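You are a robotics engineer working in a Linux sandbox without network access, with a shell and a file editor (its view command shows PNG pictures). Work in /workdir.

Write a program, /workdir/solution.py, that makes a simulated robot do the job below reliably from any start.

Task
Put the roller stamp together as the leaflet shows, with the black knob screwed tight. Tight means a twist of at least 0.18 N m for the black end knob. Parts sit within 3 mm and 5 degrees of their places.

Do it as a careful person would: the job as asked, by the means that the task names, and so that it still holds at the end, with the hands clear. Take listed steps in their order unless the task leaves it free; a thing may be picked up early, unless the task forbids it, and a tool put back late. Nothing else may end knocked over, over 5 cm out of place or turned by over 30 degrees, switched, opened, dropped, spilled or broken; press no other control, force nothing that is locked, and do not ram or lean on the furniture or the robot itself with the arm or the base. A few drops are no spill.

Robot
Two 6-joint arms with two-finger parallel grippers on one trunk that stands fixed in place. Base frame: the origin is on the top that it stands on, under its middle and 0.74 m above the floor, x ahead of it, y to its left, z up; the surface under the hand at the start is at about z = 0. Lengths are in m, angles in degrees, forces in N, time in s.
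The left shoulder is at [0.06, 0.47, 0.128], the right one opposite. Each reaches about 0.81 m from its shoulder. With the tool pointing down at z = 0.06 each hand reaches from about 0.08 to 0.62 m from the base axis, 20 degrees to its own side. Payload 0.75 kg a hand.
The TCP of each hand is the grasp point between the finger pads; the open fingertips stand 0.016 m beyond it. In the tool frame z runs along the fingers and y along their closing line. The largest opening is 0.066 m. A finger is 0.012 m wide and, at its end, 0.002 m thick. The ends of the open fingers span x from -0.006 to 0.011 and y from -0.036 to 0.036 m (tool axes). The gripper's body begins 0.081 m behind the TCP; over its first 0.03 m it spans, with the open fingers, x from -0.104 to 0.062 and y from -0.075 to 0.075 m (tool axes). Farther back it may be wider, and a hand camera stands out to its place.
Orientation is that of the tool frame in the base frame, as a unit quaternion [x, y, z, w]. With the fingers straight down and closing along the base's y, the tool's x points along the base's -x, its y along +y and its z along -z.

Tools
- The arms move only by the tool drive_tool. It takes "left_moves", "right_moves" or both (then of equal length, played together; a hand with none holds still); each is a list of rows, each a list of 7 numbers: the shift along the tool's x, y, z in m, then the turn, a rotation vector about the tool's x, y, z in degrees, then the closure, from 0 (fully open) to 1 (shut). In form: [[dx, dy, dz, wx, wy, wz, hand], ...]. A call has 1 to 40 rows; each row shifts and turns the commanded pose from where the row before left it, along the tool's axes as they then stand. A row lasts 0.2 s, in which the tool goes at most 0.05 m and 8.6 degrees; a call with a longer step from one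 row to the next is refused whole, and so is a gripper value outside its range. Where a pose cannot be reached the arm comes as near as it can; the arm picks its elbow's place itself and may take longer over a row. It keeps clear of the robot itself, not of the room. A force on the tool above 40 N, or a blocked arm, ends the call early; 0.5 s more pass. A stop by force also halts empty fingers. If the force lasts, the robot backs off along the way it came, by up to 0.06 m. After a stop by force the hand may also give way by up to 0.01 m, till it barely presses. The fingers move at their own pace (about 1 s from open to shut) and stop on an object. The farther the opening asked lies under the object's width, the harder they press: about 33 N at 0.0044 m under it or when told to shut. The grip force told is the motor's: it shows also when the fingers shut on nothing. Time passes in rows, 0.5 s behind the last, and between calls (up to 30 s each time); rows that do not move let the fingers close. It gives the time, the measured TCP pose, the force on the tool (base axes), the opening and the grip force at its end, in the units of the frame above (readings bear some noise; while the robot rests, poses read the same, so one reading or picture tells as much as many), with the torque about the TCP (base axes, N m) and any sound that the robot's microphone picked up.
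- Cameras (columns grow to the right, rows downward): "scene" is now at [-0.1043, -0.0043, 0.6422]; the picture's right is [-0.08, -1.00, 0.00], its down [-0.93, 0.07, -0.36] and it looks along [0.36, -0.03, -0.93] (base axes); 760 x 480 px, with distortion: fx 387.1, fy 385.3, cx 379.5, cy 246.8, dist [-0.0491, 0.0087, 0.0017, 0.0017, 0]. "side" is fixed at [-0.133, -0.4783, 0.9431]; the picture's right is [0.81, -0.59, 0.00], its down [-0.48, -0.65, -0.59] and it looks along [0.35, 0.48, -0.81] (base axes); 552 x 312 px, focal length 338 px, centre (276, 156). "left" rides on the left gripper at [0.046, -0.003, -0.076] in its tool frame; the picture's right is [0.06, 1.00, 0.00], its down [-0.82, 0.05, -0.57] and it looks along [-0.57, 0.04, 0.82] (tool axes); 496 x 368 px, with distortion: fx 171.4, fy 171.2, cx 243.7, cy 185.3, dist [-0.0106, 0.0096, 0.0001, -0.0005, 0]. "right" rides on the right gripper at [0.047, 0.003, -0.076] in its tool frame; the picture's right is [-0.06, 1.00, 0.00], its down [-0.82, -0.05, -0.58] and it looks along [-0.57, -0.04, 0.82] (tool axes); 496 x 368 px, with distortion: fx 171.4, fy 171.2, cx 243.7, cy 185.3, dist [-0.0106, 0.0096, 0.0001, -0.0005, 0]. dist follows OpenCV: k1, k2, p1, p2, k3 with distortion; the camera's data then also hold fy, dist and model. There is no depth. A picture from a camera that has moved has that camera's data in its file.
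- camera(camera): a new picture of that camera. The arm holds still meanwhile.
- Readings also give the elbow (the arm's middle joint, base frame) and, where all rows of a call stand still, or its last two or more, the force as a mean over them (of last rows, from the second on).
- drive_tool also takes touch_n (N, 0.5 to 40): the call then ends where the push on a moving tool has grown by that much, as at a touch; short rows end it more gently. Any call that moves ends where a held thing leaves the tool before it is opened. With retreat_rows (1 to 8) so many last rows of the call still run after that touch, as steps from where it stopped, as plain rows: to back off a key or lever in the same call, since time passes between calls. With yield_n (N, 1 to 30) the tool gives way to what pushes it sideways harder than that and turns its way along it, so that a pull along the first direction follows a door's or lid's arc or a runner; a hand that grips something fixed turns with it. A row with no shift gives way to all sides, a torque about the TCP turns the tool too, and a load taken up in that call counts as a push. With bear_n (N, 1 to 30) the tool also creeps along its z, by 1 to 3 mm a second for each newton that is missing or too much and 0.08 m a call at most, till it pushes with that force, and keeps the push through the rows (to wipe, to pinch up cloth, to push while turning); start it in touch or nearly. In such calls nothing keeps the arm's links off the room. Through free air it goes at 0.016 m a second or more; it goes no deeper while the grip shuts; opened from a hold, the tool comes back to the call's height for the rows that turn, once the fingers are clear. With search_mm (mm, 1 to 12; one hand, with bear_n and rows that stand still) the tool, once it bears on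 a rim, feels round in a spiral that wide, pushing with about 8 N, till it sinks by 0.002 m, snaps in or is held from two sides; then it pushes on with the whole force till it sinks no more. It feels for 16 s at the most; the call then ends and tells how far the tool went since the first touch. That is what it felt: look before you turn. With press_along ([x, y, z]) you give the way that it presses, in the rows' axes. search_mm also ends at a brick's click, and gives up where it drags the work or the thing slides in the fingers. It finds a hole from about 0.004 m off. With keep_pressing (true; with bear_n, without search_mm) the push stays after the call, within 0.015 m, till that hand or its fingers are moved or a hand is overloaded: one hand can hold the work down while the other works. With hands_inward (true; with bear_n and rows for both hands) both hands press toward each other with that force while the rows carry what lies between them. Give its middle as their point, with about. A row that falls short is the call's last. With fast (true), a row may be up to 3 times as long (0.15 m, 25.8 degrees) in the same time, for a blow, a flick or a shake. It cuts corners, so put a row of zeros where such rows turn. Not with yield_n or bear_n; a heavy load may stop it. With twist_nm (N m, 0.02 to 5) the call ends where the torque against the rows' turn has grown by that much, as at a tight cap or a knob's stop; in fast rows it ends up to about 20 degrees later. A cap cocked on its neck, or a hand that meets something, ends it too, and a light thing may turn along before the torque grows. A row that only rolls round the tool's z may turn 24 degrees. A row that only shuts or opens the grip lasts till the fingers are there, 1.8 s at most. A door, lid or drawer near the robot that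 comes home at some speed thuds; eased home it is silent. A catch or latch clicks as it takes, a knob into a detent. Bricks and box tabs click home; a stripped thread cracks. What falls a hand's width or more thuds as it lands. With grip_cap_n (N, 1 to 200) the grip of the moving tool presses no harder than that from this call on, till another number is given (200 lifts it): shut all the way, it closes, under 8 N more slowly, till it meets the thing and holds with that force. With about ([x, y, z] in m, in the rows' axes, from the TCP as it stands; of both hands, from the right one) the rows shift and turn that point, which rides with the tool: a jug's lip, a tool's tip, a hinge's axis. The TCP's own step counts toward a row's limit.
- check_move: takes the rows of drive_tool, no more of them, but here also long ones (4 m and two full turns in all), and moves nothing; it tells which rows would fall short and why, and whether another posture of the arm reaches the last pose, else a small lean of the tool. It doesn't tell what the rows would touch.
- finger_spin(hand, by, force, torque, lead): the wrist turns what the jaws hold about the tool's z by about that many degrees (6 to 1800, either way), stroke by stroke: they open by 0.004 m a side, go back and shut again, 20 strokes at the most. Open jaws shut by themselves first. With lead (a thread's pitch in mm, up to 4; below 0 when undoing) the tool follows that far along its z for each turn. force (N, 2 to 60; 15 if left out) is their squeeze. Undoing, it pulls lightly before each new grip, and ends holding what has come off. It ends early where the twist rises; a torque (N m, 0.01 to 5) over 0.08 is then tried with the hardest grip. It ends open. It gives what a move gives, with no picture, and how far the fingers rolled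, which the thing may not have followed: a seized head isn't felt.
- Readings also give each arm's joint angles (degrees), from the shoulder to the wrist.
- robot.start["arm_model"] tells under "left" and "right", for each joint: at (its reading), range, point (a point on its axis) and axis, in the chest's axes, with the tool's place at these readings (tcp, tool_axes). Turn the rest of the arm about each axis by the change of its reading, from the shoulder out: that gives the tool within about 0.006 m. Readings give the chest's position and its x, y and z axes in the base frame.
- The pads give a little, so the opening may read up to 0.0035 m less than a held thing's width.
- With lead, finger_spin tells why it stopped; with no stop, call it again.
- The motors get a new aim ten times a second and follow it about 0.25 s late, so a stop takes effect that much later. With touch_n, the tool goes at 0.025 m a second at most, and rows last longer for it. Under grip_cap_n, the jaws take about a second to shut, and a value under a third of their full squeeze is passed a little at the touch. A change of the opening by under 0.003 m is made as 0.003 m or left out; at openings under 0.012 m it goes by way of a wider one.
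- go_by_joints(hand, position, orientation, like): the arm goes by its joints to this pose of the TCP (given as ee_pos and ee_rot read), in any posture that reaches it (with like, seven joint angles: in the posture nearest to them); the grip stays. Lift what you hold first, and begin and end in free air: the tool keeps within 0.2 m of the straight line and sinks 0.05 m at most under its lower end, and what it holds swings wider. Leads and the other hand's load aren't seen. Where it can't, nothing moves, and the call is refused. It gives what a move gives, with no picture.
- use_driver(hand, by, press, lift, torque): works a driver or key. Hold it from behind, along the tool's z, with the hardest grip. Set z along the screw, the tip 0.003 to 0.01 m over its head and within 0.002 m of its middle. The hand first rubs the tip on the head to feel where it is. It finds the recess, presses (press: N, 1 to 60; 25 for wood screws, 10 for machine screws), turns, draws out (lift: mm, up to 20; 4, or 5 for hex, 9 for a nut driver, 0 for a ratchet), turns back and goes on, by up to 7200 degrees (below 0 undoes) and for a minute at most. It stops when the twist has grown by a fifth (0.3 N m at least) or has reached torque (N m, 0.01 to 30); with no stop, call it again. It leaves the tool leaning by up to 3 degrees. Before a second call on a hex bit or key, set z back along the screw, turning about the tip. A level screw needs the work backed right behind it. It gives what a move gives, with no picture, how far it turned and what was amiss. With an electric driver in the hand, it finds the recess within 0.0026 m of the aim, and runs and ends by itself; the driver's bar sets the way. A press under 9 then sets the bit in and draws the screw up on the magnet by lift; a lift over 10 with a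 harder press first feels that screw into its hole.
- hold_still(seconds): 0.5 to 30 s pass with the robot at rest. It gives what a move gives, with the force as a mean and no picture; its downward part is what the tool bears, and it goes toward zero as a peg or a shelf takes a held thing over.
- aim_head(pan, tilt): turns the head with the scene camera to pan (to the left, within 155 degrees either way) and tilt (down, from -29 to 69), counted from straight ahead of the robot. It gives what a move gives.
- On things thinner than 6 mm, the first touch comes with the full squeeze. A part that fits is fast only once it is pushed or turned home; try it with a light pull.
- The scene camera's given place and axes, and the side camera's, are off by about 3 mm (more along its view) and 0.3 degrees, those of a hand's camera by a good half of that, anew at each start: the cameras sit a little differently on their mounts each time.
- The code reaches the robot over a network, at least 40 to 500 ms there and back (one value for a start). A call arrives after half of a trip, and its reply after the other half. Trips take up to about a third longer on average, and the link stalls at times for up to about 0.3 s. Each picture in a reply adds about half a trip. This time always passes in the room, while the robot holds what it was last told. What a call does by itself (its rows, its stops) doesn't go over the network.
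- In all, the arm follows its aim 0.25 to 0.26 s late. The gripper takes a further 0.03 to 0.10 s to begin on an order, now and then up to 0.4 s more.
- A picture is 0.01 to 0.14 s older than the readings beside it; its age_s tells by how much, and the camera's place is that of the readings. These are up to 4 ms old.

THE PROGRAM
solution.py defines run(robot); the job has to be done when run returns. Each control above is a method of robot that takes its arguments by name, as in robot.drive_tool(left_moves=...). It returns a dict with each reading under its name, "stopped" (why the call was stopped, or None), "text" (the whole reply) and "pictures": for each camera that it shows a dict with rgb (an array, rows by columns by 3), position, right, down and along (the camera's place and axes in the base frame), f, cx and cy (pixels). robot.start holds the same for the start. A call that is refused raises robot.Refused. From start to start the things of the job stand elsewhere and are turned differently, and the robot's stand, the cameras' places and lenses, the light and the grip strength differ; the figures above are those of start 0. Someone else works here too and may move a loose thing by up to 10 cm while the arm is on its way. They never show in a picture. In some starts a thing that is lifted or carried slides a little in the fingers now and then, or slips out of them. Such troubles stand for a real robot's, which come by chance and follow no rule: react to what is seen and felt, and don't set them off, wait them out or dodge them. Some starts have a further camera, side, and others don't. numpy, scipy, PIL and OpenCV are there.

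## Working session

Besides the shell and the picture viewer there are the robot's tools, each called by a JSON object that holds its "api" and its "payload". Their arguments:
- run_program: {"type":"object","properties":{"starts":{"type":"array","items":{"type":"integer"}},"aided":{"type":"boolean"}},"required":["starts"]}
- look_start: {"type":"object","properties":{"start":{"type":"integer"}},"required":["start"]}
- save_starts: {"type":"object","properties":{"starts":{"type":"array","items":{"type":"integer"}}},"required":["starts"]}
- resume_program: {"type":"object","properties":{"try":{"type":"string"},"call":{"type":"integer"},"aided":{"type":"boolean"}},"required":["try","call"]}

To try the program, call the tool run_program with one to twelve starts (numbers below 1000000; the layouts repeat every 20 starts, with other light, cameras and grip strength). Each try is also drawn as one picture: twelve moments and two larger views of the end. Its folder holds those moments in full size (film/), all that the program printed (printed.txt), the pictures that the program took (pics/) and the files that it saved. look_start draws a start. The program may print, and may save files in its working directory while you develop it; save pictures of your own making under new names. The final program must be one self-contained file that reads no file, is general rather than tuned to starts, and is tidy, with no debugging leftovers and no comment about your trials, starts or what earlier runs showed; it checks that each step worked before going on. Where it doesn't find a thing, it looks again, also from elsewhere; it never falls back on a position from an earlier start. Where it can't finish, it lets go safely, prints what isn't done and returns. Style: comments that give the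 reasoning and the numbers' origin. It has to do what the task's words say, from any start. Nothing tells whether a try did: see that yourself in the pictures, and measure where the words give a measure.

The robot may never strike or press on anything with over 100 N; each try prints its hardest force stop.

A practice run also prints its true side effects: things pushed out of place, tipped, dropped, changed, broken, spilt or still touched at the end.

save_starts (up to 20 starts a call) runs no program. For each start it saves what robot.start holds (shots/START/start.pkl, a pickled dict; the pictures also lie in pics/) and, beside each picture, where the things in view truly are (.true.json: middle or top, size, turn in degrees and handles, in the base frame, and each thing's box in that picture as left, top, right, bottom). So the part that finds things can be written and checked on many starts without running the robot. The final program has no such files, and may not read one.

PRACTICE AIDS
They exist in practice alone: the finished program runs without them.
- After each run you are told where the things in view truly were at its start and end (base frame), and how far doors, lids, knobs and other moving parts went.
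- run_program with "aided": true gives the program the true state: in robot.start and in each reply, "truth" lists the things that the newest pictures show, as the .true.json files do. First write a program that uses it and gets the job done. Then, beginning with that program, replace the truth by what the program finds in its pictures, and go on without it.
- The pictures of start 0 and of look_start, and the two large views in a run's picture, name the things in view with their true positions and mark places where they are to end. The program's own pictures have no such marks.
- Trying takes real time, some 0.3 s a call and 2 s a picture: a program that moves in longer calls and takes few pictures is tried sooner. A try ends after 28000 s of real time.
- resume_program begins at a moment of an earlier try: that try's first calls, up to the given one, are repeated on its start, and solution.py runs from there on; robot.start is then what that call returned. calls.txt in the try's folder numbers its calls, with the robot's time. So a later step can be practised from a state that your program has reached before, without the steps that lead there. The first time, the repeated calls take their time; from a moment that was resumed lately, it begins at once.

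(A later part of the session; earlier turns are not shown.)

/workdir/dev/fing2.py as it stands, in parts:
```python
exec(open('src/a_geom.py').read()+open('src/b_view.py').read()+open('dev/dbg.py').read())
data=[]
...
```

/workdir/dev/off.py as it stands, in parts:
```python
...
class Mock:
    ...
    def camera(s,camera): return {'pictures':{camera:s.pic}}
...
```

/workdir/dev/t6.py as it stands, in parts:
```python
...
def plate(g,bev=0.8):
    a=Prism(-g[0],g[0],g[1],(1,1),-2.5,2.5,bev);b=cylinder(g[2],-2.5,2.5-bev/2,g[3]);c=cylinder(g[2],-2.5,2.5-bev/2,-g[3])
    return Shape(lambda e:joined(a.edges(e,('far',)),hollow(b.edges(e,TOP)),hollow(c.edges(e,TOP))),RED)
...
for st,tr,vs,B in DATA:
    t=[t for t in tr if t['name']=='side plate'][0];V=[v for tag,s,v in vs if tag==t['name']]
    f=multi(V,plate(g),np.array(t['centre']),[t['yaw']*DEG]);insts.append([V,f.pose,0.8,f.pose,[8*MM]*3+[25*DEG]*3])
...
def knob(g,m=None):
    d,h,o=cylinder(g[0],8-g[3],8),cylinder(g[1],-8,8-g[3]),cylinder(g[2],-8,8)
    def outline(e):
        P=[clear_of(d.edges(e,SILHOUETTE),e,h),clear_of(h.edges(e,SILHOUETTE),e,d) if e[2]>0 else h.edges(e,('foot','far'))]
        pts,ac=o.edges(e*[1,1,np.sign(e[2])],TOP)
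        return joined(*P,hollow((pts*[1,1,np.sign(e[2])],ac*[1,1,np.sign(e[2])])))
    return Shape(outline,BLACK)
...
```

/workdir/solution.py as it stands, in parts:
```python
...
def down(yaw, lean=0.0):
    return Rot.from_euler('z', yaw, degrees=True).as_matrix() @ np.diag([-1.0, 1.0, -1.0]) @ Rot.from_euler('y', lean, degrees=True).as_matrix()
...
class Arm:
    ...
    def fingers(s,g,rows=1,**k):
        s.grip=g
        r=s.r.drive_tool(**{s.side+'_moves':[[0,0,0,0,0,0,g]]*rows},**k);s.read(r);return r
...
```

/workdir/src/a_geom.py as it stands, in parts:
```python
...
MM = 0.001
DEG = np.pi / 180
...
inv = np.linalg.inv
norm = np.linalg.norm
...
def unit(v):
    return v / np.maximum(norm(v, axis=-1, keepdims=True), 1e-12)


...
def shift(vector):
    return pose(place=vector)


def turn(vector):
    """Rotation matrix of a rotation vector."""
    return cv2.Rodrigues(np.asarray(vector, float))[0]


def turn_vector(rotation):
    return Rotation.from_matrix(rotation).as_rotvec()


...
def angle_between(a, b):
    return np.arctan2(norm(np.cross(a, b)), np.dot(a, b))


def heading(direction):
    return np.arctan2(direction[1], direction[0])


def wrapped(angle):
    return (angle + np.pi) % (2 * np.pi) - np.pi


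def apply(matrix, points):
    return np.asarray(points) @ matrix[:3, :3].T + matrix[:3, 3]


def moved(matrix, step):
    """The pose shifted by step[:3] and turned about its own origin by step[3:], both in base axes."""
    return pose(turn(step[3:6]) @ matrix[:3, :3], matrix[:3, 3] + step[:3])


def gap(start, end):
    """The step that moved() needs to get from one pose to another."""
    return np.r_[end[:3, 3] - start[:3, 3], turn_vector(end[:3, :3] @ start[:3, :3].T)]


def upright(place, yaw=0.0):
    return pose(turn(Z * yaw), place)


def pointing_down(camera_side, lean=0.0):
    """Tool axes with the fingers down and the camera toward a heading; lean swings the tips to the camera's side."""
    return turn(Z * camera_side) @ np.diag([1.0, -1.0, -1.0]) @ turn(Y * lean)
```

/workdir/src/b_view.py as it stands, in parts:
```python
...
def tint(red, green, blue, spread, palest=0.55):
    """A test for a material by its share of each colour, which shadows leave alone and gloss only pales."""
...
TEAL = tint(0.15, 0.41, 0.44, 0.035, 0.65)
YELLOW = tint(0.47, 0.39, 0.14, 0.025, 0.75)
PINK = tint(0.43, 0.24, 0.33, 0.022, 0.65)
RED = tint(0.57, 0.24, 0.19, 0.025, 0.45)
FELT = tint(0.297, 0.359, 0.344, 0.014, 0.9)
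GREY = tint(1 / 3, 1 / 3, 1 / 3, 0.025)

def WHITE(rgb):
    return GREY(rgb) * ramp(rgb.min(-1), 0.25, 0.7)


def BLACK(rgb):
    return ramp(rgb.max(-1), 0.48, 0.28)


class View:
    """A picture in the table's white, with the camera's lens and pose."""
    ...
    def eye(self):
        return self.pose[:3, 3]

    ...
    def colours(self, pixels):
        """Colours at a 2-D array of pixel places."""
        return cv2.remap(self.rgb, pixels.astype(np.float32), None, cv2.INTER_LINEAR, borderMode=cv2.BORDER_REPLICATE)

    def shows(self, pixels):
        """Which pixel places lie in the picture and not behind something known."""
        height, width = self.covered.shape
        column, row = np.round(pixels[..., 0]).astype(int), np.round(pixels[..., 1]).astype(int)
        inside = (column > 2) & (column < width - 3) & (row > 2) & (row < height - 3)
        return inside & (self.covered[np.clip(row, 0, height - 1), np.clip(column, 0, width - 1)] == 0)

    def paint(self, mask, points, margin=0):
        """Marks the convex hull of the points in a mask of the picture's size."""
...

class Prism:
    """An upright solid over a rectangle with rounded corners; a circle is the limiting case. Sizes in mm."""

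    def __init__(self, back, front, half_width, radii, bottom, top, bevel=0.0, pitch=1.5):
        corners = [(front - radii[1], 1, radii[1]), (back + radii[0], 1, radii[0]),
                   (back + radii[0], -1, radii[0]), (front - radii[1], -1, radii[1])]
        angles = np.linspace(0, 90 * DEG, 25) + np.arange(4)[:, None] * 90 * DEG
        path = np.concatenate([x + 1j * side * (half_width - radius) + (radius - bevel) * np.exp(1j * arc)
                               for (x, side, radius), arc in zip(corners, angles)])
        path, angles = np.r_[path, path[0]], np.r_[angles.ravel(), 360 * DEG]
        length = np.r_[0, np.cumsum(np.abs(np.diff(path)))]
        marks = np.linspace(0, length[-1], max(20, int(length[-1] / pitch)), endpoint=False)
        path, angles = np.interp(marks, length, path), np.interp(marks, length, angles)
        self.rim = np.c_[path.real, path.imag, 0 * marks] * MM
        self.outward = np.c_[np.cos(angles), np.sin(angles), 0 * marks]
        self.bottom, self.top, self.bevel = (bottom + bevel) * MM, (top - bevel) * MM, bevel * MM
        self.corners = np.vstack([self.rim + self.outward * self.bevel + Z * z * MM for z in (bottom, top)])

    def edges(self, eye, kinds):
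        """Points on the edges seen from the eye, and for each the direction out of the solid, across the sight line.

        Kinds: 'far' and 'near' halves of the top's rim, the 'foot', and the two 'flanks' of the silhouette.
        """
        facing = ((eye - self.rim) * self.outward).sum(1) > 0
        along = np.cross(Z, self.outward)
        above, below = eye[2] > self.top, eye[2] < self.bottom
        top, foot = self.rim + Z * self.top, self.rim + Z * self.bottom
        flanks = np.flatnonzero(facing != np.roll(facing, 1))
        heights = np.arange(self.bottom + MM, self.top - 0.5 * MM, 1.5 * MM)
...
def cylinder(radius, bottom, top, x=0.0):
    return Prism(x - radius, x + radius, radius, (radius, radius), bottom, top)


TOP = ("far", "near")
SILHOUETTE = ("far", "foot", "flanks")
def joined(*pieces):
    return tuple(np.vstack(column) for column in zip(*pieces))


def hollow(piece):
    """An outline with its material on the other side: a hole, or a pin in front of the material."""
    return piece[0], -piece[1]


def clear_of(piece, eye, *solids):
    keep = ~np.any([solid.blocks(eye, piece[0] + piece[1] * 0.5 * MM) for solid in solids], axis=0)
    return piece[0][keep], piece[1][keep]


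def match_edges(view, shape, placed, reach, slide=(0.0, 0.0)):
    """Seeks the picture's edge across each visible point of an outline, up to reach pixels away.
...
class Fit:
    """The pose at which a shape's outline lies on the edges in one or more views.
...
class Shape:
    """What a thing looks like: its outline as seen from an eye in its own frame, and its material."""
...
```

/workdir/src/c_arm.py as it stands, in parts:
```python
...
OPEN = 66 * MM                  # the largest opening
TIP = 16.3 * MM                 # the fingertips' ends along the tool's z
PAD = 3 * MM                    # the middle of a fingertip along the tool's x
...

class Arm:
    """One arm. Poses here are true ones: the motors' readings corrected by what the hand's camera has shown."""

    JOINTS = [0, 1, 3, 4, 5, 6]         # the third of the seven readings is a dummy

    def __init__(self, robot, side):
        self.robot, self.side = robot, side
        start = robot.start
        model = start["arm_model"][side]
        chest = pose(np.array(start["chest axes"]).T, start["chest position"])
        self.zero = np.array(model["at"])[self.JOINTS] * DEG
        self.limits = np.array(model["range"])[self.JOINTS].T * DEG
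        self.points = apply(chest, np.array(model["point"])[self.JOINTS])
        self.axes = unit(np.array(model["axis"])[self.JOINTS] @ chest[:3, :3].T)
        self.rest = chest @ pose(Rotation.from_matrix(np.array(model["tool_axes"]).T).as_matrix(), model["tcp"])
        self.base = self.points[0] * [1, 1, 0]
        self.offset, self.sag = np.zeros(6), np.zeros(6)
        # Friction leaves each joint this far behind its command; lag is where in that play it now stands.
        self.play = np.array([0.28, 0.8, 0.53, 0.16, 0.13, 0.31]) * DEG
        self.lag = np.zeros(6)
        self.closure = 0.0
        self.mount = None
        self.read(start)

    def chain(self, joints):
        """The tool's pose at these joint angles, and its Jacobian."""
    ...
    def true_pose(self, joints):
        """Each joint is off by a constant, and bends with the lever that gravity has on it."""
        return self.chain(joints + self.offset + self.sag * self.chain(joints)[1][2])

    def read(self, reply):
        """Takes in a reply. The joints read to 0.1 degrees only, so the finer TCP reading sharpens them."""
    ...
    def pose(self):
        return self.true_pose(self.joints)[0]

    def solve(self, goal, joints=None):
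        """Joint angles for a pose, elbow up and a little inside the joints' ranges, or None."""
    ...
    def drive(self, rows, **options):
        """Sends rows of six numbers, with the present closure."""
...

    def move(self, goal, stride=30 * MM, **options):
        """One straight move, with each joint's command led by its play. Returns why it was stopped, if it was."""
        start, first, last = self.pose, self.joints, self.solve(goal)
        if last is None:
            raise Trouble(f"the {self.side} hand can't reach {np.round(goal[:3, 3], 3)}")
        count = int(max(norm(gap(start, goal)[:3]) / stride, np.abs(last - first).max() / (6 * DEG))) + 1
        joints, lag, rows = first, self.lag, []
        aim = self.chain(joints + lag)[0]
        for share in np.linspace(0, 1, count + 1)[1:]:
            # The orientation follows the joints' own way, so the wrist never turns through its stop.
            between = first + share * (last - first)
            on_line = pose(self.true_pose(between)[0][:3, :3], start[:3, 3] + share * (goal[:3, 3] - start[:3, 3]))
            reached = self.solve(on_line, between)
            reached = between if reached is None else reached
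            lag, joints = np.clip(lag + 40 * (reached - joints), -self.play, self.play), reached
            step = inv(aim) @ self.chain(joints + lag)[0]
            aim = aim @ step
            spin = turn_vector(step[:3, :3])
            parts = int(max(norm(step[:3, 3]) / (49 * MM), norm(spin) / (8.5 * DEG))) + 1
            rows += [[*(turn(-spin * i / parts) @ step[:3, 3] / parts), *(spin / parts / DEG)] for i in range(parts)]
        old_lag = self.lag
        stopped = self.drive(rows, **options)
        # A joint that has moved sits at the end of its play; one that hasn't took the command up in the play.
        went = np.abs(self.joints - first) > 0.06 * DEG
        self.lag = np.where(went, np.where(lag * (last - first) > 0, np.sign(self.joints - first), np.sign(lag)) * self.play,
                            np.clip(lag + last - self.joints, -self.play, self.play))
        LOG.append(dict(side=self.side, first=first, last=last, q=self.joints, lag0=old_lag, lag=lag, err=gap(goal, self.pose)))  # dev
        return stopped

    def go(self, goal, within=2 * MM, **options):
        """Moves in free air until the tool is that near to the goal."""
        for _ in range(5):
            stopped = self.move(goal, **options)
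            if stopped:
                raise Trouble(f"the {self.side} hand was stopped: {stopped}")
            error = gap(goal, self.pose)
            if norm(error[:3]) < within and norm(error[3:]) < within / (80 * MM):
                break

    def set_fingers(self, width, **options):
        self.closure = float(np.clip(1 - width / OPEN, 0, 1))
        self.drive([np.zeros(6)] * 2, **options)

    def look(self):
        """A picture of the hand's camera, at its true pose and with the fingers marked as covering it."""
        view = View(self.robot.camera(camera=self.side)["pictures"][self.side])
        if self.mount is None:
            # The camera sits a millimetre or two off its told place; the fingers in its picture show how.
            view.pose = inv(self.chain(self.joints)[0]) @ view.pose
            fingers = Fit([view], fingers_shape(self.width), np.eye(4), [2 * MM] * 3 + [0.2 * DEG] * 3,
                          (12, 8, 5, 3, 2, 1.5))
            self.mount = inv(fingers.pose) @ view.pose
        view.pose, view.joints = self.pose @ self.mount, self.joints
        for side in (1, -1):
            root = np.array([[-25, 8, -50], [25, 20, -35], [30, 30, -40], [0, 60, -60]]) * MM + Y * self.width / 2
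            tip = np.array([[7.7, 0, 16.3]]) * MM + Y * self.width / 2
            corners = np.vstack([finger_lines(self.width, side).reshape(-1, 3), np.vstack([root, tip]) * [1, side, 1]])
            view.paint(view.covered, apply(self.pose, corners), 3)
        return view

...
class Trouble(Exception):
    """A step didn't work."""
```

View /workdir/tmp/a.png

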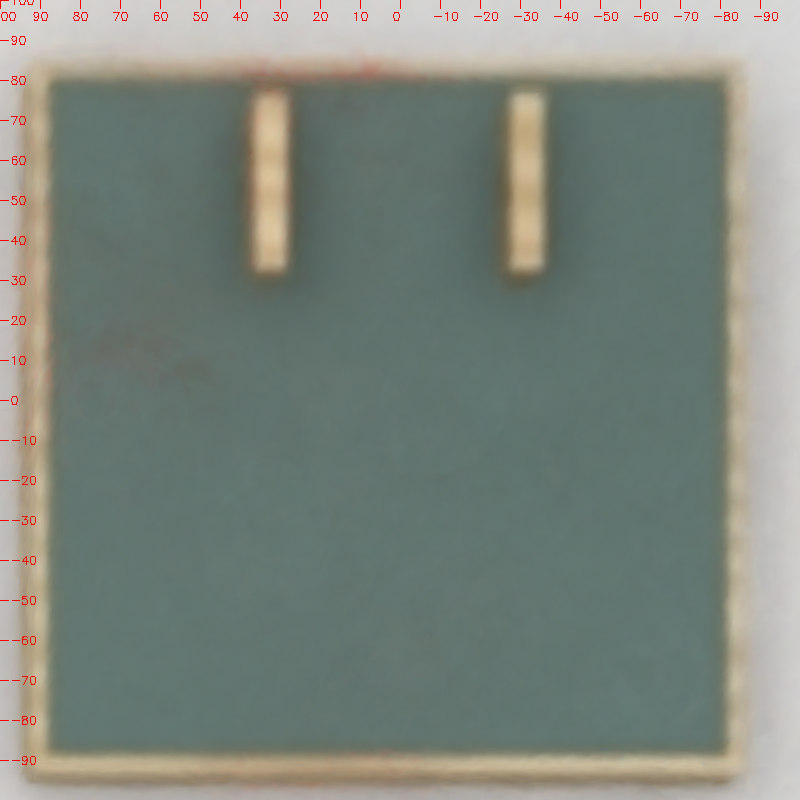

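```bash
cd /workdir; python - <<'E'
import re
p='src/b_view.py';s=open(p).read()
s=s.replace('''        self.corners = np.vstack([self.rim + self.outward * self.bevel + Z * z * MM for z in (bottom, top)])
''','''        self.corners = np.vstack([self.rim + self.outward * self.bevel + Z * z * MM for z in (bottom, top)])
        self.middle = np.array([back + front, 0, bottom + top]) * MM / 2
        self.half, self.radii = np.array([front - back, 2 * half_width, top - bottom]) * MM / 2, np.array(radii) * MM

    def distance(self, points):
        """How far the points are from the solid; below zero inside it."""
        points = points - self.middle
        radius = np.where(points[..., 0] < 0, *self.radii)
        x, y, above = np.moveaxis(np.abs(points) - self.half, -1, 0)
        beside = beyond(x + radius, y + radius) - radius
        return beyond(beside, above)
''')
s=s.replace('''class Prism:
''','''def beyond(a, b):
    """Signed distance from the quadrant in which a and b are both negative."""
    return np.hypot(np.maximum(a, 0), np.maximum(b, 0)) + np.minimum(np.maximum(a, b), 0)


class Prism:
''')
s=s.replace('''GREY = tint''','''WOOD = tint(0.39, 0.345, 0.265, 0.015, 0.7)
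GREY = tint''')
open(p,'w').write(s)

p='src/c_arm.py';s=open(p).read()
a=s.index('    def move(self');b=s.index('    def go(self')
s=s[:a]+'''    def path(self, first, goal, stride):
        """Joint angles along a straight way to the goal, or None if it's out of reach."""
        start, last = self.true_pose(first)[0][:3, 3], self.solve(goal)
        if last is None:
            return None
        count = int(max(norm(goal[:3, 3] - start) / stride, np.abs(last - first).max() / (6 * DEG))) + 1
        stations = []
        for share in np.linspace(0, 1, count + 1)[1:]:
            # The orientation follows the joints' own way, so the wrist never turns through its stop.
            between = first + share * (last - first)
            joints = self.solve(pose(self.true_pose(between)[0][:3, :3], start + share * (goal[:3, 3] - start)), between)
            stations.append(between if joints is None else joints)
        return stations

    def move(self, goal, stride=30 * MM, **options):
        """One straight move, with each joint's command led by its play. Returns why it was stopped, if it was."""
        first, lag, rows = self.joints, self.lag, []
        stations = self.path(first, goal, stride)
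        if stations is None:
            raise Trouble(f"the {self.side} hand can't reach {np.round(goal[:3, 3], 3)}")
        aim, last = self.chain(first + lag)[0], stations[-1]
        for before, joints in zip([first] + stations, stations):
            lag = np.clip(lag + 40 * (joints - before), -self.play, self.play)
            step = inv(aim) @ self.chain(joints + lag)[0]
            aim = aim @ step
            spin = turn_vector(step[:3, :3])
            parts = int(max(norm(step[:3, 3]) / (49 * MM), norm(spin) / (8.5 * DEG))) + 1
            rows += [[*(turn(-spin * i / parts) @ step[:3, 3] / parts), *(spin / parts / DEG)] for i in range(parts)]
        old_lag = self.lag  # dev
        stopped = self.drive(rows, **options)
        self.lag = np.clip(lag + last - self.joints, -self.play, self.play)
        LOG.append(dict(side=self.side, first=first, last=last, q=self.joints, lag0=old_lag, lag=lag, err=gap(goal, self.pose), n=len(rows), F=self.reply[self.side + "_ft_force"]))  # dev
        return stopped

'''+s[b:]
s=s.replace('''        view = View(self.robot.camera(camera=self.side)["pictures"][self.side])
''','''        reply = self.robot.camera(camera=self.side)
        note_truth(reply)  # dev
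        view = View(reply["pictures"][self.side])
''')
s=s.replace('''view.pose, view.joints = self.pose @ self.mount, self.joints''','''view.pose, view.joints, view.tool = self.pose @ self.mount, self.joints, self.pose''')
s=s.replace('''class Arm:
''','''def hand_points(width):
    """Points all over the hand in the tool frame: the tapered fingers, then rail, bracket, camera and wrist."""
    points = [(x, side * (y + width / MM / 2), TIP / MM - depth)
              for depth in (0, 4, 9, 15, 22, 30, 40, 52, 66) for side in (1, -1)
              for x in np.linspace(-2 - 0.37 * depth, 8 + 0.25 * depth, 3) for y in (0.1 * depth, 3 + 0.42 * depth)]
    points += [(x, side * y, z) for side in (1, -1)
               for x, y, z in ((22, 75, -81), (-22, 75, -81), (22, 75, -111), (-22, 75, -111), (0, 0, -81), (22, 35, -81),
                               (-22, 35, -81), (-104, 38, -83), (-104, 0, -83), (-120, 38, -125), (-120, 0, -125),
                               (-65, 38, -105), (62, 12, -80), (48, 12, -72), (40, 40, -200), (-40, 40, -200))]
    return np.array(points) * MM


class Arm:
''')
s=s.replace('''        self.mount = None
''','''        self.mount = None               # the camera's pose in the tool frame
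        self.boards = None              # where this arm finds the boards
        self.load = None                # the thing in the hand, and its pose in the tool frame
        self.grip = None
''')
open(p,'w').write(s)
E
cat > src/d_things.py <<'E'


# ---------------------------------------------------------------- the things (sizes in mm, measured in pictures)

# The body's frame: origin on the table under the axle, x from the block toward the axle.
BLOCK = Prism(-112.3, -34.0, 18.2, (8.3, 4.7), 0, 56.8, bevel=1.0, pitch=2.0)
TONGUE = Prism(-60, 18, 18, (2, 17), 0, 4, pitch=3.0)
AXLE = cylinder(5.5, 4, 57)
STUD = cylinder(2.65, 57, 72)
PIN = cylinder(2.2, 57, 63.7, x=-57.0)
STACK = cylinder(24, 4, 57)             # the room that the wheels take up

BOARD = Prism(-90, 90, 90, (0.01, 0.01), 0, 9, pitch=10.0)
FELT_SQUARE = Prism(-86, 86, 86, (0.01, 0.01), 0, 9, pitch=5.0)
BOARD_SHAPE = Shape(lambda eye: FELT_SQUARE.edges(eye, TOP), FELT)
RIB = Prism(32, 77, 4, (0.01, 0.01), 9, 17, pitch=4.0)      # one board has two, 32 mm to either side of its middle

# What the hands have to keep off, with a margin.
TABLE = Prism(-1000, 1000, 1000, (1, 1), -100, 0, pitch=500)
POST = cylinder(65, 0, 700)
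ARM_BASE = cylinder(110, 0, 200)
LEAFLET = Prism(-20, 200, 230, (1, 1), -100, 330, pitch=50)
LEAFLET_LEAN = 26 * DEG


class Thing(Shape):
    """A loose thing. Its frame's z is its axis and solids give its bulk.

    The fingers close along its y on a width, at the point waist, with their ends that much (reach) past it.
    """

    def __init__(self, name, outline, material, solids, width, reach, waist=(0, 0, 0), is_round=True):
        super().__init__(outline, material)
        self.name, self.solids, self.is_round = name, solids, is_round
        self.width, self.reach, self.waist = width * MM, reach * MM, np.array(waist) * MM
        self.corners = np.vstack([solid.corners for solid in solids])
        self.half_height = self.corners[:, 2].max()
        self.reversible = len(solids) == 1
        self.pose = None
        self.seat = None                # where it belongs in the body's frame


def either_face(outline):
    """Extends an outline of a top face to a thing that looks the same from below."""
    def mirrored(eye):
        mirror = np.array([1, 1, 1 if eye[2] > 0 else -1])
        return tuple(column * mirror for column in outline(eye * mirror))
    return mirrored


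def make_body():
    def outline(eye):
        return joined(clear_of(BLOCK.edges(eye, ("far", "flanks")), eye, TONGUE), hollow(PIN.edges(eye, ("far",))))
    return Thing("body", outline, RED, [BLOCK, TONGUE, AXLE, STUD], 36.4, 10, (-66, 0, 42), is_round=False)


def make_ring(name, material, radius, thickness):
    rim, bore = (cylinder(r, -thickness / 2, thickness / 2) for r in (radius, 6.2))
    outline = either_face(lambda eye: joined(rim.edges(eye, TOP), hollow(bore.edges(eye, TOP))))
    return Thing(name, outline, material, [rim], 2 * radius, thickness / 2 - 2)


def make_plate():
    slab = Prism(-44, 44, 15.9, (1, 1), -2.5, 2.5, bevel=0.8)
    holes = [cylinder(3.6, -2.5, 2.1, x) for x in (-28.7, 28.7)]
    outline = either_face(lambda eye: joined(slab.edges(eye, ("far",)), *(hollow(hole.edges(eye, TOP)) for hole in holes)))
    return Thing("side plate", outline, RED, [slab], 31.8, 1.5, is_round=False)


def make_knob():
    disc, hub, bore = cylinder(12.9, -2.2, 8), cylinder(7.4, -8, -2.2), cylinder(3.0, -8, 8)
    mouth = either_face(lambda eye: hollow(bore.edges(eye, TOP)))

    def outline(eye):
        return joined(clear_of(disc.edges(eye, SILHOUETTE), eye, hub), clear_of(hub.edges(eye, SILHOUETTE), eye, disc), mouth(eye))
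    return Thing("knob", outline, BLACK, [disc, hub], 25.8, 7.5, (0, 0, 2.9))


# ---------------------------------------------------------------- finding things from above

CELL = 1.5 * MM
GRID = np.stack(np.meshgrid(np.arange(-0.06, 0.62, CELL), np.arange(-0.62, 0.62, CELL), [0.0], indexing="ij"), -1)[:, :, 0]


def cells(points):
    """(column, row) in the grid under these points."""
    return (np.asarray(points)[..., 1::-1] - GRID[0, 0, 1::-1]) / CELL


def around(place, radius):
    return norm(GRID[..., :2] - place[:2], axis=-1) < radius


def from_above(view, height):
    """The picture laid onto the grid at that height, and where it has anything to show."""
    pixels = view.pixels(GRID + Z * height)
    return view.colours(pixels), view.shows(pixels)


def stencil(outline_points):
    """A kernel that takes the mean over a convex outline round the origin."""
    size = int(np.abs(outline_points[:, :2]).max() / CELL) + 8
    hull = cv2.convexHull(np.round((outline_points[:, 1::-1] / CELL + size) * 16).astype(np.int32))
    return cv2.fillConvexPoly(np.zeros((2 * size + 1,) * 2, np.float32), hull, 1.0, shift=4)


def blob_score(likeness, mask, border=0.5):
    """How fully the material fills the mask at each place, less a share of how much of it lies just outside."""
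    outside = cv2.dilate(mask, np.ones((11, 11))) - cv2.dilate(mask, np.ones((5, 5)))
    return cv2.filter2D(likeness.astype(np.float32), -1, mask / mask.sum() - border * outside / outside.sum())


def peaks(score, least, count, apart):
    """The best places of a score map, as (row, column)."""
    score, found = score.copy(), []
    while len(found) < count and score.max() > least:
        row, column = np.unravel_index(np.argmax(score), score.shape)
        found.append((row, column))
        cv2.circle(score, (int(column), int(row)), int(apart / CELL), 0, -1)
    return found


def find_boards(view):
    """The two felt-covered boards, the left one first."""
    rgb, seen = from_above(view, BOARD.top)
    felt = (cv2.blur(FELT(cv2.blur(rgb, (3, 3))) * (rgb.max(-1) > 0.25) * seen, (3, 3)) > 0.5).astype(np.uint8)
    _, labels, stats, _ = cv2.connectedComponentsWithStats(felt)
    boards = []
    for label in 1 + np.argsort(-stats[1:, cv2.CC_STAT_AREA])[:4]:
        centre, size, angle = cv2.minAreaRect((GRID[labels == label][:, :2] / MM).astype(np.float32))
        if 150 < min(size) and max(size) < 200:
            guess = upright(np.r_[centre, 0] * MM, wrapped(4 * angle * DEG) / 4)
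            boards.append(Fit([view], BOARD_SHAPE, guess, [10 * MM, 10 * MM, 0.1 * MM, 1e-3, 1e-3, 5 * DEG], (5, 3, 2, 1.5)).pose)
    return sorted(boards[:2], key=lambda board: -board[1, 3])


def find_ribs(view, boards):
    """The board that has the ribs and their two poses on it: the side of a board that shows most bare wood there."""
    crest = np.linspace(36 * MM, 73 * MM, 20)[:, None] * X + RIB.top * Z
    sides = [(index, [upright((0, 0, 0), quarter * 90 * DEG) @ shift(Y * y * MM) for y in (32, -32)])
             for index in range(len(boards)) for quarter in range(4)]
    return max(sides, key=lambda side: WOOD(view.colours(view.pixels([apply(boards[side[0]] @ rib, crest) for rib in side[1]]))).sum())


def find_leaflet(view):
    """The middle of the leaflet's foot, with x pointing under the leaflet.

    Its bottom row has a red drawing larger than any real part; the foot is the long edge from shadow
    to white a few centimetres in front of that.
    """
    rgb, seen = from_above(view, 0.0)
    _, _, stats, centres = cv2.connectedComponentsWithStats(((RED(rgb) > 0.5) & seen & (GRID[..., 0] > 0.28)).astype(np.uint8))
    wide = [i for i in range(1, len(stats)) if stats[i, cv2.CC_STAT_WIDTH] * CELL > 0.14 and stats[i, cv2.CC_STAT_AREA] * CELL ** 2 > 0.006]
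    if not wide:
        return None
    drawing = GRID[tuple(np.round(centres[wide[0]][::-1]).astype(int))]
    rise = np.clip(ndimage.gaussian_filter(rgb.min(-1), 1.5, order=(1, 0)), -0.02, 0.02)
    feet = [upright(drawing, yaw * DEG) @ shift([-ahead, 0.1, 0])
            for yaw in np.arange(-15, 15.1, 1.0) for ahead in np.arange(0.05, 0.10, CELL)]
    line = np.linspace(-0.19, 0.19, 100)[:, None] * Y
    return max(feet, key=lambda foot: ndimage.map_coordinates(rise, cells(apply(foot, line)).T[::-1], order=1).sum())


def find_body(view, body, ground):
    """The upright body's pose: its silhouette is tried on the red patches, turned every way."""
    height = 30 * MM
    rgb, seen = from_above(view, height)
    red = RED(rgb) * seen * ground
    best, found = 0.55, None
    for row, column in peaks(cv2.GaussianBlur(red.astype(np.float32), (0, 0), 12), 0.3, 2, 50 * MM):
        window = np.s_[max(row - 90, 0):row + 90, max(column - 90, 0):column + 90]
        for yaw in np.arange(0, 360, 6) * DEG:
            trial = upright(GRID[row, column], yaw) @ shift(X * 60 * MM)
            mask = np.zeros((201, 201), np.float32)
            for solid in (BLOCK, TONGUE):
                rays = apply(trial, solid.corners) - view.eye
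                shadow = view.eye + rays * (height - view.eye[2]) / rays[:, 2:]
                hull = cv2.convexHull(np.round((cells(shadow) - [column, row] + 100) * 16).astype(np.int32))
                cv2.fillConvexPoly(mask, hull, 1.0, shift=4)
            score = blob_score(red[window], mask)
            if score.max() > best:
                at = np.unravel_index(np.argmax(score), score.shape)
                best, found = score.max(), shift(GRID[window][at] - GRID[row, column]) @ trial
    if found is None:
        return None
    return Fit([view], body, found, [4 * MM, 4 * MM, 0.1 * MM, 1e-3, 1e-3, 4 * DEG], (3, 2, 1.5)).pose


def find_part(view, part, ground):
    """Places on that ground where the part seems to lie, the likeliest first."""
    height = 17 * MM
    rgb, seen = from_above(view, height)
    rim, yaws = part.solids[0].corners, np.zeros(1) if part.is_round else np.arange(0, 180, 7.5) * DEG
    if part.material is WHITE:
        # A white ring hardly stands out from the table, but its dark hole with white all round does.
        pale = rgb.min(-1) * GREY(rgb)
        ring = [np.roll(pale, np.round(10 * MM / CELL * np.array([np.cos(a), np.sin(a)])).astype(int), (0, 1))
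                for a in np.arange(12) * 30 * DEG]
        scores = [2 * (np.sort(ring, axis=0)[1:6].mean(0) - cv2.blur(rgb.max(-1), (3, 3))) + 0.25]
    else:
        likeness = part.material(rgb) * seen
        scores = [blob_score(likeness, stencil(0.9 * rim @ turn(Z * yaw).T), 0.8) for yaw in yaws]
    best = np.max(scores, axis=0) * seen * ground
    found = peaks(best, 0.4, 3, 0.9 * np.ptp(rim[:, 0]))
    say("   find", part.name, [(round(float(best[at]), 2), (GRID[at][:2] / MM).round().tolist()) for at in found])  # dev
    return [upright(GRID[at] + Z * (height - part.half_height / 2), yaws[np.argmax([score[at] for score in scores])]) for at in found]


def measure(views, part, guess):
    """The best fit of a part that lies near the guess: flat, tilted over an edge, on its side or upside down."""
    tilts = [(0, 1), (25, 6), (55, 6), (90, 8), (180, 1)] if part.is_round else [(0, 1), (18, 6)]
    yaw = turn(Z * heading(guess[:3, 0]))
    starts = [guess[:3, :3]] + [turn(turn(Z * way) @ X * tilt * DEG) @ yaw
                                for tilt, count in tilts for way in np.arange(count) * 2 * np.pi / count]
    spread = [8 * MM] * 3 + [25 * DEG] * 3
    fit = max((Fit(views, part, pose(start, guess[:3, 3]), spread) for start in starts), key=lambda fit: fit.score)
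    if part.reversible and fit.pose[2, 2] < 0:
        fit.pose = fit.pose @ pose(turn(X * np.pi))
    if part.is_round:
        # With the frame's y level, a grip across it takes a tilted part at equal heights.
        axis = fit.pose[:3, 2]
        fit.pose[:3, :3] = turn(Z * heading(axis)) @ turn(Y * angle_between(axis, Z))
    return fit
E
cat > src/e_job.py <<'E'


# ---------------------------------------------------------------- the job

TRAVEL_HEIGHT = 0.115           # of the TCP: a part in the fingers then clears the stud by 2 cm
SURE = 0.25                     # share of an outline that has to show as edges for a fit to count
CIRCLE = np.arange(0, 360, 15) * DEG


def clearances(points, obstacles):
    """For sets of points, the least distance of each set from each obstacle."""
    return np.stack([solid.distance(apply(inv(placed), points)).min(-1) for solid, placed in obstacles], -1)


def spread_out(poses, points):
    """The points as they lie at each of the poses."""
    poses = np.asarray(poses)
    return points @ poses[:, :3, :3].transpose(0, 2, 1) + poses[:, None, :3, 3]


def crowding(room, scale):
    """A cost for each candidate that rises steeply as it comes near to obstacles; infinite in touch."""
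    return np.where(room.min(-1) > 0, np.exp(-np.maximum(room, 0) / scale).sum(-1), np.inf)


def tilt_of(tool):
    return angle_between(tool[:3, 2], -Z)


class Job:
    def __init__(self, robot):
        self.robot = robot
        self.left, self.right = self.arms = Arm(robot, "left"), Arm(robot, "right")
        self.body, self.plate, self.knob = make_body(), make_plate(), make_knob()
        # The leaflet's order, from the bottom up.
        rings = [make_ring("teal wheel", TEAL, 22.9, 12), make_ring("first spacer", WHITE, 14.1, 8),
                 make_ring("yellow wheel", YELLOW, 22.9, 12), make_ring("second spacer", WHITE, 14.1, 8),
                 make_ring("pink wheel", PINK, 22.9, 12)]
        height = TONGUE.top
        for ring in rings:
            ring.seat = shift(Z * (height + ring.half_height))
            height += 2 * ring.half_height
        self.plate.seat = shift([-28.6 * MM, 0, AXLE.top + self.plate.half_height])
        self.knob.seat = shift(Z * (AXLE.top + 2 * self.plate.half_height + self.knob.half_height))
        self.loose, self.fitted = rings + [self.plate, self.knob], []
        self.boards = self.ribs = self.leaflet = None

    # ------------------------------------------------------------ getting about

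    def obstacles(self, arm, without=()):
        """Everything known, as pairs of a solid and its pose."""
        found = [(TABLE, np.eye(4)), (POST, np.eye(4))] + [(ARM_BASE, shift(each.base)) for each in self.arms]
        if self.leaflet is not None:
            found += [(LEAFLET, self.leaflet @ pose(turn(Y * LEAFLET_LEAN)))] + [(BOARD, board) for board in arm.boards]
            found += [(RIB, arm.boards[self.ribs[0]] @ rib) for rib in self.ribs[1]]
        placed = [(thing, thing.pose) for thing in [self.body] + self.loose if thing.pose is not None]
        placed += [(part, self.body.pose @ part.seat) for part in self.fitted if self.body not in without]
        return found + [(solid, where) for thing, where in placed if thing not in without and thing is not arm.load
                        for solid in thing.solids]

    @staticmethod
    def bulk(arm):
        """Points all over the hand and what it holds, in the tool frame."""
        points = hand_points(arm.width)
        return points if arm.load is None else np.vstack([points, apply(arm.grip, arm.load.corners[::3])])

    def room_along(self, arm, joints, waypoints, points, obstacles):
        """The least clearance of the points on a way through the waypoints; below zero if there is no such way."""
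        stations = [joints]
        for waypoint in waypoints:
            leg = arm.path(stations[-1], waypoint, 15 * MM)
            if leg is None:
                return -1.0
            stations += leg
        return clearances(spread_out([arm.true_pose(joints)[0] for joints in stations[1:]], points), obstacles).min()

    def travel(self, arm, goal, within=2 * MM):
        """Up, across and down to the goal, as low as is safe; if need be the hand turns over its own board."""
        start, points, obstacles = arm.pose, self.bulk(arm), self.obstacles(arm)
        routes = [[goal]] if norm(start[:2, 3] - goal[:2, 3]) < 0.06 else []
        for height in TRAVEL_HEIGHT + np.array([0, 0.04, 0.08]):
            up, over = (shift(Z * max(height - end[2, 3], 0)) @ end for end in (start, goal))
            aside = [0.24, 0.5 * arm.base[1], height]
            routes += [[up, over, goal], [up, pose(start[:3, :3], aside), pose(goal[:3, :3], aside), over, goal]]
        # The ends are given, so a way can't be expected to have more room than they do.
        wanted = min(12 * MM, clearances(spread_out([start, goal], points), obstacles).min() - 0.5 * MM)
        for route in routes:
            if self.room_along(arm, arm.joints, route, points, obstacles) > wanted:
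                for waypoint, following in zip(route, route[1:]):
                    if norm(gap(waypoint, following)) > MM and norm(gap(arm.pose, waypoint)) > 3 * MM:
                        arm.go(waypoint, 8 * MM, stride=45 * MM)
                return arm.go(goal, within)
        raise Trouble(f"the {arm.side} hand has no free way to {np.round(goal[:3, 3], 3)}")

    def park(self, arm):
        """Ahead of its own shoulder, where the arm hides nothing and is out of the other's way."""
        goal = pose(pointing_down(np.pi), arm.base + [0.3, 0, 0.22])
        if norm(gap(arm.pose, goal)[:3]) > 30 * MM:
            self.travel(arm, goal, 10 * MM)

    def choose(self, arm, tools, costs, turning=0.05):
        """The index of the cheapest tool pose that the arm can reach, with a small price on the wrist's turning."""
        best, lowest = None, np.inf
        for index in np.argsort(costs)[:150]:
            if costs[index] >= lowest:
                break
            joints = arm.solve(tools[index])
            if joints is not None and arm.solve(shift(Z * 40 * MM) @ tools[index], joints) is not None:
                cost = costs[index] + turning * np.abs(joints - arm.joints)[3:].sum()
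                if cost < lowest:
                    best, lowest = index, cost
        if best is None:
            raise Trouble(f"the {arm.side} hand finds no room near {np.round(tools[0][:3, 3], 3)}")
        return best

    def look_at(self, arm, target, distance, earlier=()):
        """A hand camera's picture of the target, from a direction some 35 degrees off those of the earlier views."""
        # The target is to show 10 degrees from the tool's axis, in the free part of the picture ahead of the fingers.
        sight = turn(Y * -10 * DEG) @ Z
        tools = [pose(pointing_down(side, lean * DEG), target) @ shift(-distance * sight - [0.046, 0, -0.076])
                 for side in CIRCLE for lean in (0, -15, 20)]
        costs = crowding(clearances(spread_out(tools, self.bulk(arm)), self.obstacles(arm)) - 8 * MM, 8 * MM)
        for i, tool in enumerate(tools):
            apart = min([angle_between(tool[:3, :3] @ sight, target - view.eye) for view in earlier], default=np.pi)
            costs[i] += 0.5 * tilt_of(tool) + 3 * max(35 * DEG - apart, 0)
        self.travel(arm, tools[self.choose(arm, tools, costs, 0.1)], 5 * MM)
        return arm.look()

    # ------------------------------------------------------------ finding things

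    def overviews(self):
        """Pictures of the head's camera with the arms parked: straight ahead first, then turned a little."""
        for arm in self.arms:
            self.park(arm)
        for pan, tilt in ((0, 66), (15, 60), (-15, 60)):
            self.robot.aim_head(pan=pan, tilt=tilt)
            reply = self.robot.camera(camera="scene")
            note_truth(reply)  # dev
            yield View(reply["pictures"]["scene"])

    def ground(self):
        """Where loose things can lie: on or near the boards or between them, but not in the robot or the leaflet."""
        middle = shift((self.boards[0][:3, 3] + self.boards[1][:3, 3]) / 2)
        ground = np.any([BOARD.distance(apply(inv(place), GRID)) < 0.15 for place in (*self.boards, middle)], axis=0)
        ground &= ~around(np.zeros(3), 0.06) & ~around(self.left.base, 0.11) & ~around(self.right.base, 0.11)
        behind, aside, _ = np.moveaxis(apply(inv(self.leaflet), GRID), -1, 0)
        return ground & ((behind < -10 * MM) | (np.abs(aside) > 0.22 + 0.25 * behind))

    def hide_body(self, view):
        for solid in (BLOCK, TONGUE, STUD, STACK if self.fitted else AXLE):
            view.paint(view.covered, apply(self.body.pose, solid.corners), 2)
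        return view

    def survey(self):
        """Rough places of everything."""
        for view in self.overviews():
            boards, leaflet = find_boards(view), find_leaflet(view)
            if len(boards) == 2 and leaflet is not None:
                self.boards = self.left.boards = self.right.boards = boards
                self.leaflet, self.ribs = leaflet, find_ribs(view, boards)
                if self.update(view):
                    return
        raise Trouble("the boards, the leaflet or the body aren't to be seen")

    def update(self, view):
        """Takes the rough places of the body and the loose parts from an overview. Tells whether it shows the body."""
        ground = self.ground()
        body = find_body(view, self.body, ground)
        if body is None:
            return False
        self.body.pose = body
        self.hide_body(view)
        for i, part in enumerate(self.loose):
            places = find_part(view, part, ground)[sum(other.material is part.material for other in self.loose[:i]):]
            part.pose = places[0] if places else None
        return True

    def calibrate(self, arm):
        """Shows the boards to the hand's camera from the postures that it will work in, and fits the arm to them."""
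        own = self.arms.index(arm)
        centre, inward = self.boards[own][:3, 3], -np.sign(arm.base[1])
        middle = np.array([0.2, 0.0, 0.0])
        # (where, camera's heading mirrored for the left arm, lean): first the own board from high above.
        tour = [(centre + Z * 0.17, 180, 0), (centre + Z * 0.17, 230, 0), (centre + Z * 0.17, 280, 0),
                (centre + Z * 0.11, 100, 0), (centre + Z * 0.11, 160, 20), (centre + Z * 0.11, 230, -20),
                (middle + Z * 0.14, 270, 0), (middle + Z * 0.14, 180, 0), (middle + Z * 0.12, 90, 0)]
        sightings = []
        for stop, (place, side, lean) in enumerate(tour):
            try:
                self.travel(arm, pose(pointing_down(inward * side * DEG, lean * DEG), place), 10 * MM)
            except Trouble as trouble:
                say("   tour", stop, trouble)  # dev
                continue
            view = arm.look()
            rough = len(sightings) < 3
            for index in [own] if rough else [0, 1]:
                spread, reaches = ((20 * MM, 4 * DEG), (25, 18, 12, 8, 5, 3, 2, 1.5)) if rough else ((5 * MM, DEG), (8, 5, 3, 2, 1.5))
                fit = Fit([view], BOARD_SHAPE, arm.boards[index], np.repeat(spread, 3), reaches)
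                if fit.score > 0.18 and fit.count > 25:
                    points, across, _, offsets, strength = match_edges(view, BOARD_SHAPE, fit.pose, 1.5)
                    good = np.flatnonzero((strength > 0.25) & (np.abs(offsets) < 0.7))[::2]
                    sightings.append((view.joints, index, apply(inv(fit.pose), points[good]), unit(across[good]) @ view.pose[:3, :3]))
                say("   board", stop, index, round(fit.score, 2), fit.count, mmdeg(gap(arm.boards[index], fit.pose)))  # dev
            if sightings:
                miss = arm.calibrate(sightings, self.boards)
        say("calibrated", arm.side, len(sightings), round(miss / DEG, 3), arm.offset / DEG, arm.sag / DEG)  # dev
        if len(sightings) < 5 or miss > 0.2 * DEG:
            raise Trouble(f"the {arm.side} hand's camera doesn't see the boards well enough")
        self.park(arm)

    def guesses(self, arm, part):
        """Places to try for a part: where it was, what the head's camera shows, what the hand's camera shows."""
        if part.pose is not None:
            yield part.pose
        ground = self.ground() & around(arm.base, 0.62)
        view = next(self.overviews())
        self.update(view)
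        yield from find_part(view, part, ground)
        views = []
        for _ in range(3):
            views.append(self.hide_body(self.look_at(arm, arm.boards[self.arms.index(arm)][:3, 3], 0.22, views)))
            yield from find_part(views[-1], part, ground)[:2]

    def locate(self, arm, part):
        """Measures the part's pose, and its neighbours', in two close pictures, and returns these."""
        for guess in self.guesses(arm, part):
            try:
                views = [self.look_at(arm, guess[:3, 3], 0.135)]
                places = find_part(views[0], part, around(guess[:3, 3], 25 * MM))
                fit = max((measure(views, part, place) for place in [guess] + places[:1]), key=lambda fit: fit.score)
                show("first", views[0], part, fit)  # dev
                if fit.score < SURE:
                    continue
                views.append(self.look_at(arm, fit.pose[:3, 3], 0.125, views))
            except Trouble as trouble:
                say("   guess", trouble)  # dev
                continue
            fit = measure(views, part, fit.pose)
            show("second", views[1], part, fit)  # dev
            if fit.score < SURE:
                continue
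            for other in self.loose:
                if other is not part and other.pose is not None and norm(other.pose[:3, 3] - fit.pose[:3, 3]) < 0.1:
                    near = measure(views, other, other.pose)
                    show("neighbour", views[1], other, near)  # dev
                    if norm(near.pose[:3, 3] - fit.pose[:3, 3]) < 5 * MM:
                        other.pose = None       # a twin that was taken for this very part
                    elif near.score > SURE:
                        other.pose = near.pose
            part.pose = fit.pose
            return views
        raise Trouble(f"the {part.name} isn't to be found")

    # ------------------------------------------------------------ handling parts

    def plan_grip(self, arm, part):
        """The part's pose in the tool frame and the opening for the roomiest grip, as square to the part as can be."""
        options = []
        for side in CIRCLE if part.is_round else (0, np.pi):
            for lean in np.arange(-150, 151, 7.5) * DEG:
                if tilt_of(part.pose @ pose(pointing_down(side, lean))) > 42 * DEG:
                    continue
                # The knob has to sit on the wrist's axis to be spun; a slanted grip is kept shallow.
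                pad = 0.0 if part is self.knob and lean == 0 else PAD
                for short in np.array([0, 0.3, 0.6]):
                    grip = shift([pad, 0, TIP - part.reach * (1 - short)]) @ inv(pose(pointing_down(side, lean), part.waist))
                    options.append((grip, 0.8 * short + 2 * abs(lean) + 0.5 * (lean != 0)))
        tools = [part.pose @ inv(grip) for grip, _ in options]
        obstacles, costs, openings = self.obstacles(arm), [], part.width + np.array([13, 7]) * MM
        for opening in openings:
            costs += list(crowding(clearances(spread_out(tools, hand_points(opening)), obstacles), 2.5 * MM)
                          + [cost for _, cost in options])
        best = self.choose(arm, tools * len(openings), np.array(costs))
        say("   grip: cost %.2f" % costs[best], "tilt %.0f" % (tilt_of(tools[best % len(tools)]) / DEG), "open", openings[best // len(tools)], "in hand %.0f" % (angle_between(options[best % len(tools)][0][:3, 2], -Z) / DEG))  # dev
        return options[best % len(tools)][0], openings[best // len(tools)]

    def holds(self, arm, part):
        """The opening reads up to 3.5 mm under a held width."""
        return -5 * MM < arm.width - part.width < 2 * MM

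    def measure_grip(self, arm):
        """Fits the held part's pose in the tool frame. Returns the picture with the part marked as covering it."""
        part, view = arm.load, arm.look()
        own = copy.copy(view)
        own.pose = arm.mount
        shape = Shape(part.outline, part.material, in_hand=True)
        # The pads centre and square the part along their closing line; it can slide and pivot between them.
        spread = [3 * MM, 0.5 * MM, 2 * MM, 3 * DEG, 10 * DEG, 2 * DEG]
        fit = max((Fit([own], shape, arm.grip, spread, start=moved(arm.grip, np.r_[0, 0, 0, 0, pivot * DEG, 0]))
                   for pivot in (0, -20, 20)), key=lambda fit: fit.score)
        show("held", own, shape, fit, arm.grip)  # dev
        if not self.holds(arm, part) or fit.score < SURE:
            raise Trouble(f"the {part.name} doesn't sit in the fingers")
        arm.grip = fit.pose
        for solid in part.solids:
            view.paint(view.covered, apply(view.tool @ arm.grip, solid.corners), 3)
        return view

    def pick(self, arm, part):
        views = self.locate(arm, part)
        grip, opening = self.plan_grip(arm, part)
        arm.set_fingers(opening)
        self.travel(arm, part.pose @ inv(grip) @ shift(Z * -28 * MM))
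        # Look again on the way in and just before closing: the part may have been moved meanwhile.
        for back in (12 * MM, 0.0, 0.0):
            views.append(arm.look())
            fit = Fit(views[-3:], part, part.pose, [3 * MM] * 3 + [5 * DEG] * 3, (5, 3, 2, 1.5))
            still = Fit(views[-1:], part, fit.pose, [MM] * 3 + [2 * DEG] * 3, (2, 1.5))
            show("approach", views[-1], part, fit, part.pose, still.score)  # dev
            if still.score < 0.7 * SURE:
                raise Trouble(f"the {part.name} is no longer where it was")
            part.pose = fit.pose
            goal = part.pose @ inv(grip) @ shift(Z * -back)
            if norm(gap(arm.pose, goal)[:3]) > 0.8 * MM:
                arm.go(goal, 0.8 * MM, stride=8 * MM)
        arm.set_fingers(0, grip_cap_n=20)
        say("   closed: width %.1f force %.1f" % (arm.width / MM, arm.reply[arm.side + "_gripper_force"]))  # dev
        if not self.holds(arm, part):
            raise Trouble(f"the fingers missed the {part.name}")
        arm.load, arm.grip = part, grip
        arm.go(shift(Z * 20 * MM) @ arm.pose, 5 * MM, stride=8 * MM)
        self.measure_grip(arm)

    def let_go(self, arm, rise=25 * MM):
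        """Opens a little and draws the fingers back."""
        if arm.load is not None:
            arm.load.pose = arm.pose @ arm.grip
        width = arm.width if arm.load is None else arm.load.width
        arm.set_fingers(min(width + 8 * MM, OPEN))
        arm.load = None
        arm.move(arm.pose @ shift(Z * -rise), stride=10 * MM)
E
cat > dev/pre.py <<'E'
import pickle, time, os
LOG=[];DEBUG={'truth':{},'n':0,'ims':[],'rec':[]}
np.set_printoptions(precision=2, suppress=True, linewidth=200)
def say(*a): print(*a)
def mmdeg(v): return np.asarray(v)/np.r_[[MM]*3,[DEG]*3]
def note_truth(reply):
    DEBUG['n']+=1
    T={}
    for t in reply.get('truth',[]) or []: T.setdefault(t['name'],[]).append(t)
    DEBUG['truth'].update(T)
def overlay(view,shape,T,size=70,k=3,centre=None,text=None):
    P,a=shape.outline(apply(inv(T),view.eye)); px=view.pixels(apply(T,P))
    c=np.round((px.min(0)+px.max(0))/2 if centre is None else centre).astype(int)
    im=np.clip(view.rgb*200,0,255).astype(np.uint8)[:,:,::-1]
    M=np.array([[k,0,k*(size-c[0])],[0,k,k*(size-c[1])]],float)
    im=cv2.warpAffine(im,M,(int(2*size*k),int(2*size*k)),flags=cv2.INTER_CUBIC)
    for p,s in zip(px,view.shows(px)|shape.in_hand):
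        cv2.circle(im,tuple(np.clip(np.round((p*k+M[:,2])*16),-1e6,1e6).astype(int).tolist()),12,(255,60,0) if s else (0,0,255),-1,cv2.LINE_AA,4)
    if text: cv2.putText(im,text,(3,14),0,0.42,(255,0,255),1)
    return im
def show(tag,view,shape,fit,before=None,extra=None):
    name=getattr(shape,'name','');i=len(DEBUG['ims']);T=fit.pose
    o=f'  [{i}] {tag} {name} score {fit.score:.2f} n {fit.count} at {T[:3,3]/MM} tilt {angle_between(T[:3,2],Z)/DEG:.1f}'
    key=[k for k in DEBUG['truth'] if name and k.endswith(name.split()[-1]) and (not name.endswith('wheel') or k.startswith(name[:4]))]
    if key:
        def c(t): return np.array(t['centre']) if name!='body' else np.r_[t['centre'][:2],0]+0.047*turn(Z*t['yaw']*DEG)@X
        t=min(DEBUG['truth'][key[0]],key=lambda t:norm(T[:3,3]-c(t)))
        o+=f" | err {(T[:3,3]-c(t))/MM} true tilt {t.get('tilt',0)}"
        if name in('body','side plate'): o+=f" yaw err {wrapped(2*(heading(T[:3,0])-t['yaw']*DEG))/2/DEG:.1f}"
    if before is not None: o+=f' | moved {mmdeg(gap(before,T))}'
    if extra is not None: o+=f' | {np.round(extra,2)}'
    print(o)
    big=name=='body' or name=='side plate' or np.ptp(view.pixels(apply(T,shape.outline(apply(inv(T),view.eye))[0])),axis=0).max()>100
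    DEBUG['ims'].append(overlay(view,shape,T,*((120,1.25) if big else (60,2.5)),text=f'{i} {tag} {name} {fit.score:.2f}'))
    if KEEP:
        d=dict(view.__dict__);d['rgb']=view.rgb.astype(np.float16);DEBUG['rec'].append((i,tag,name,d,T,before))
KEEP=False
def dump():
    ims=DEBUG['ims']
    for p in range(0,len(ims),24):
        part=ims[p:p+24];M=np.zeros((300*((len(part)+5)//6),1800,3),np.uint8)
        for k,im in enumerate(part): M[k//6*300:k//6*300+300,k%6*300:k%6*300+300]=im
        cv2.imwrite(f'fits{p//24}.jpg',M,[1,90])
    pickle.dump((LOG,DEBUG['rec']),open('log.pkl','wb'))
E
cat > dev/build.py <<'E'
import sys,glob,re
mode=sys.argv[1] if len(sys.argv)>1 else 'dev'
F=sorted(glob.glob('/workdir/src/*.py'))
s=[open(f).read() for f in F]
if mode=='final':
    t=''.join(l for l in ''.join(s).splitlines(True) if not l.rstrip().endswith('# dev'))
else:
    t=s[0]+open('/workdir/dev/pre.py').read()+''.join(s[1:])
    for m in sys.argv[2:]: t+='\n'+open(m).read()
    t+='''
_run=run
def run(robot):
    try: _run(robot)
    finally: dump()
'''
compile(t,'solution.py','exec')
open('/workdir/solution.py','w').write(t)
E
sed -i '1s/^/import copy\n\n/' src/a_geom.py
cat > dev/r1.py <<'E'
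KEEP=True
def run(robot):
    job=Job(robot);job.survey()
    for arm in job.arms: job.calibrate(arm)
    for part in job.loose:
        arm=job.left if 'wheel' in part.name else job.right
        print('==',part.name)
        try:
            job.pick(arm,part)
            arm.go(shift(Z*-20*MM)@arm.pose,stride=8*MM)
        except Trouble as e: print('TROUBLE',e)
        job.let_go(arm)
        job.park(arm)
E
python dev/build.py dev dev/r1.py
```

```text
(no output)
```

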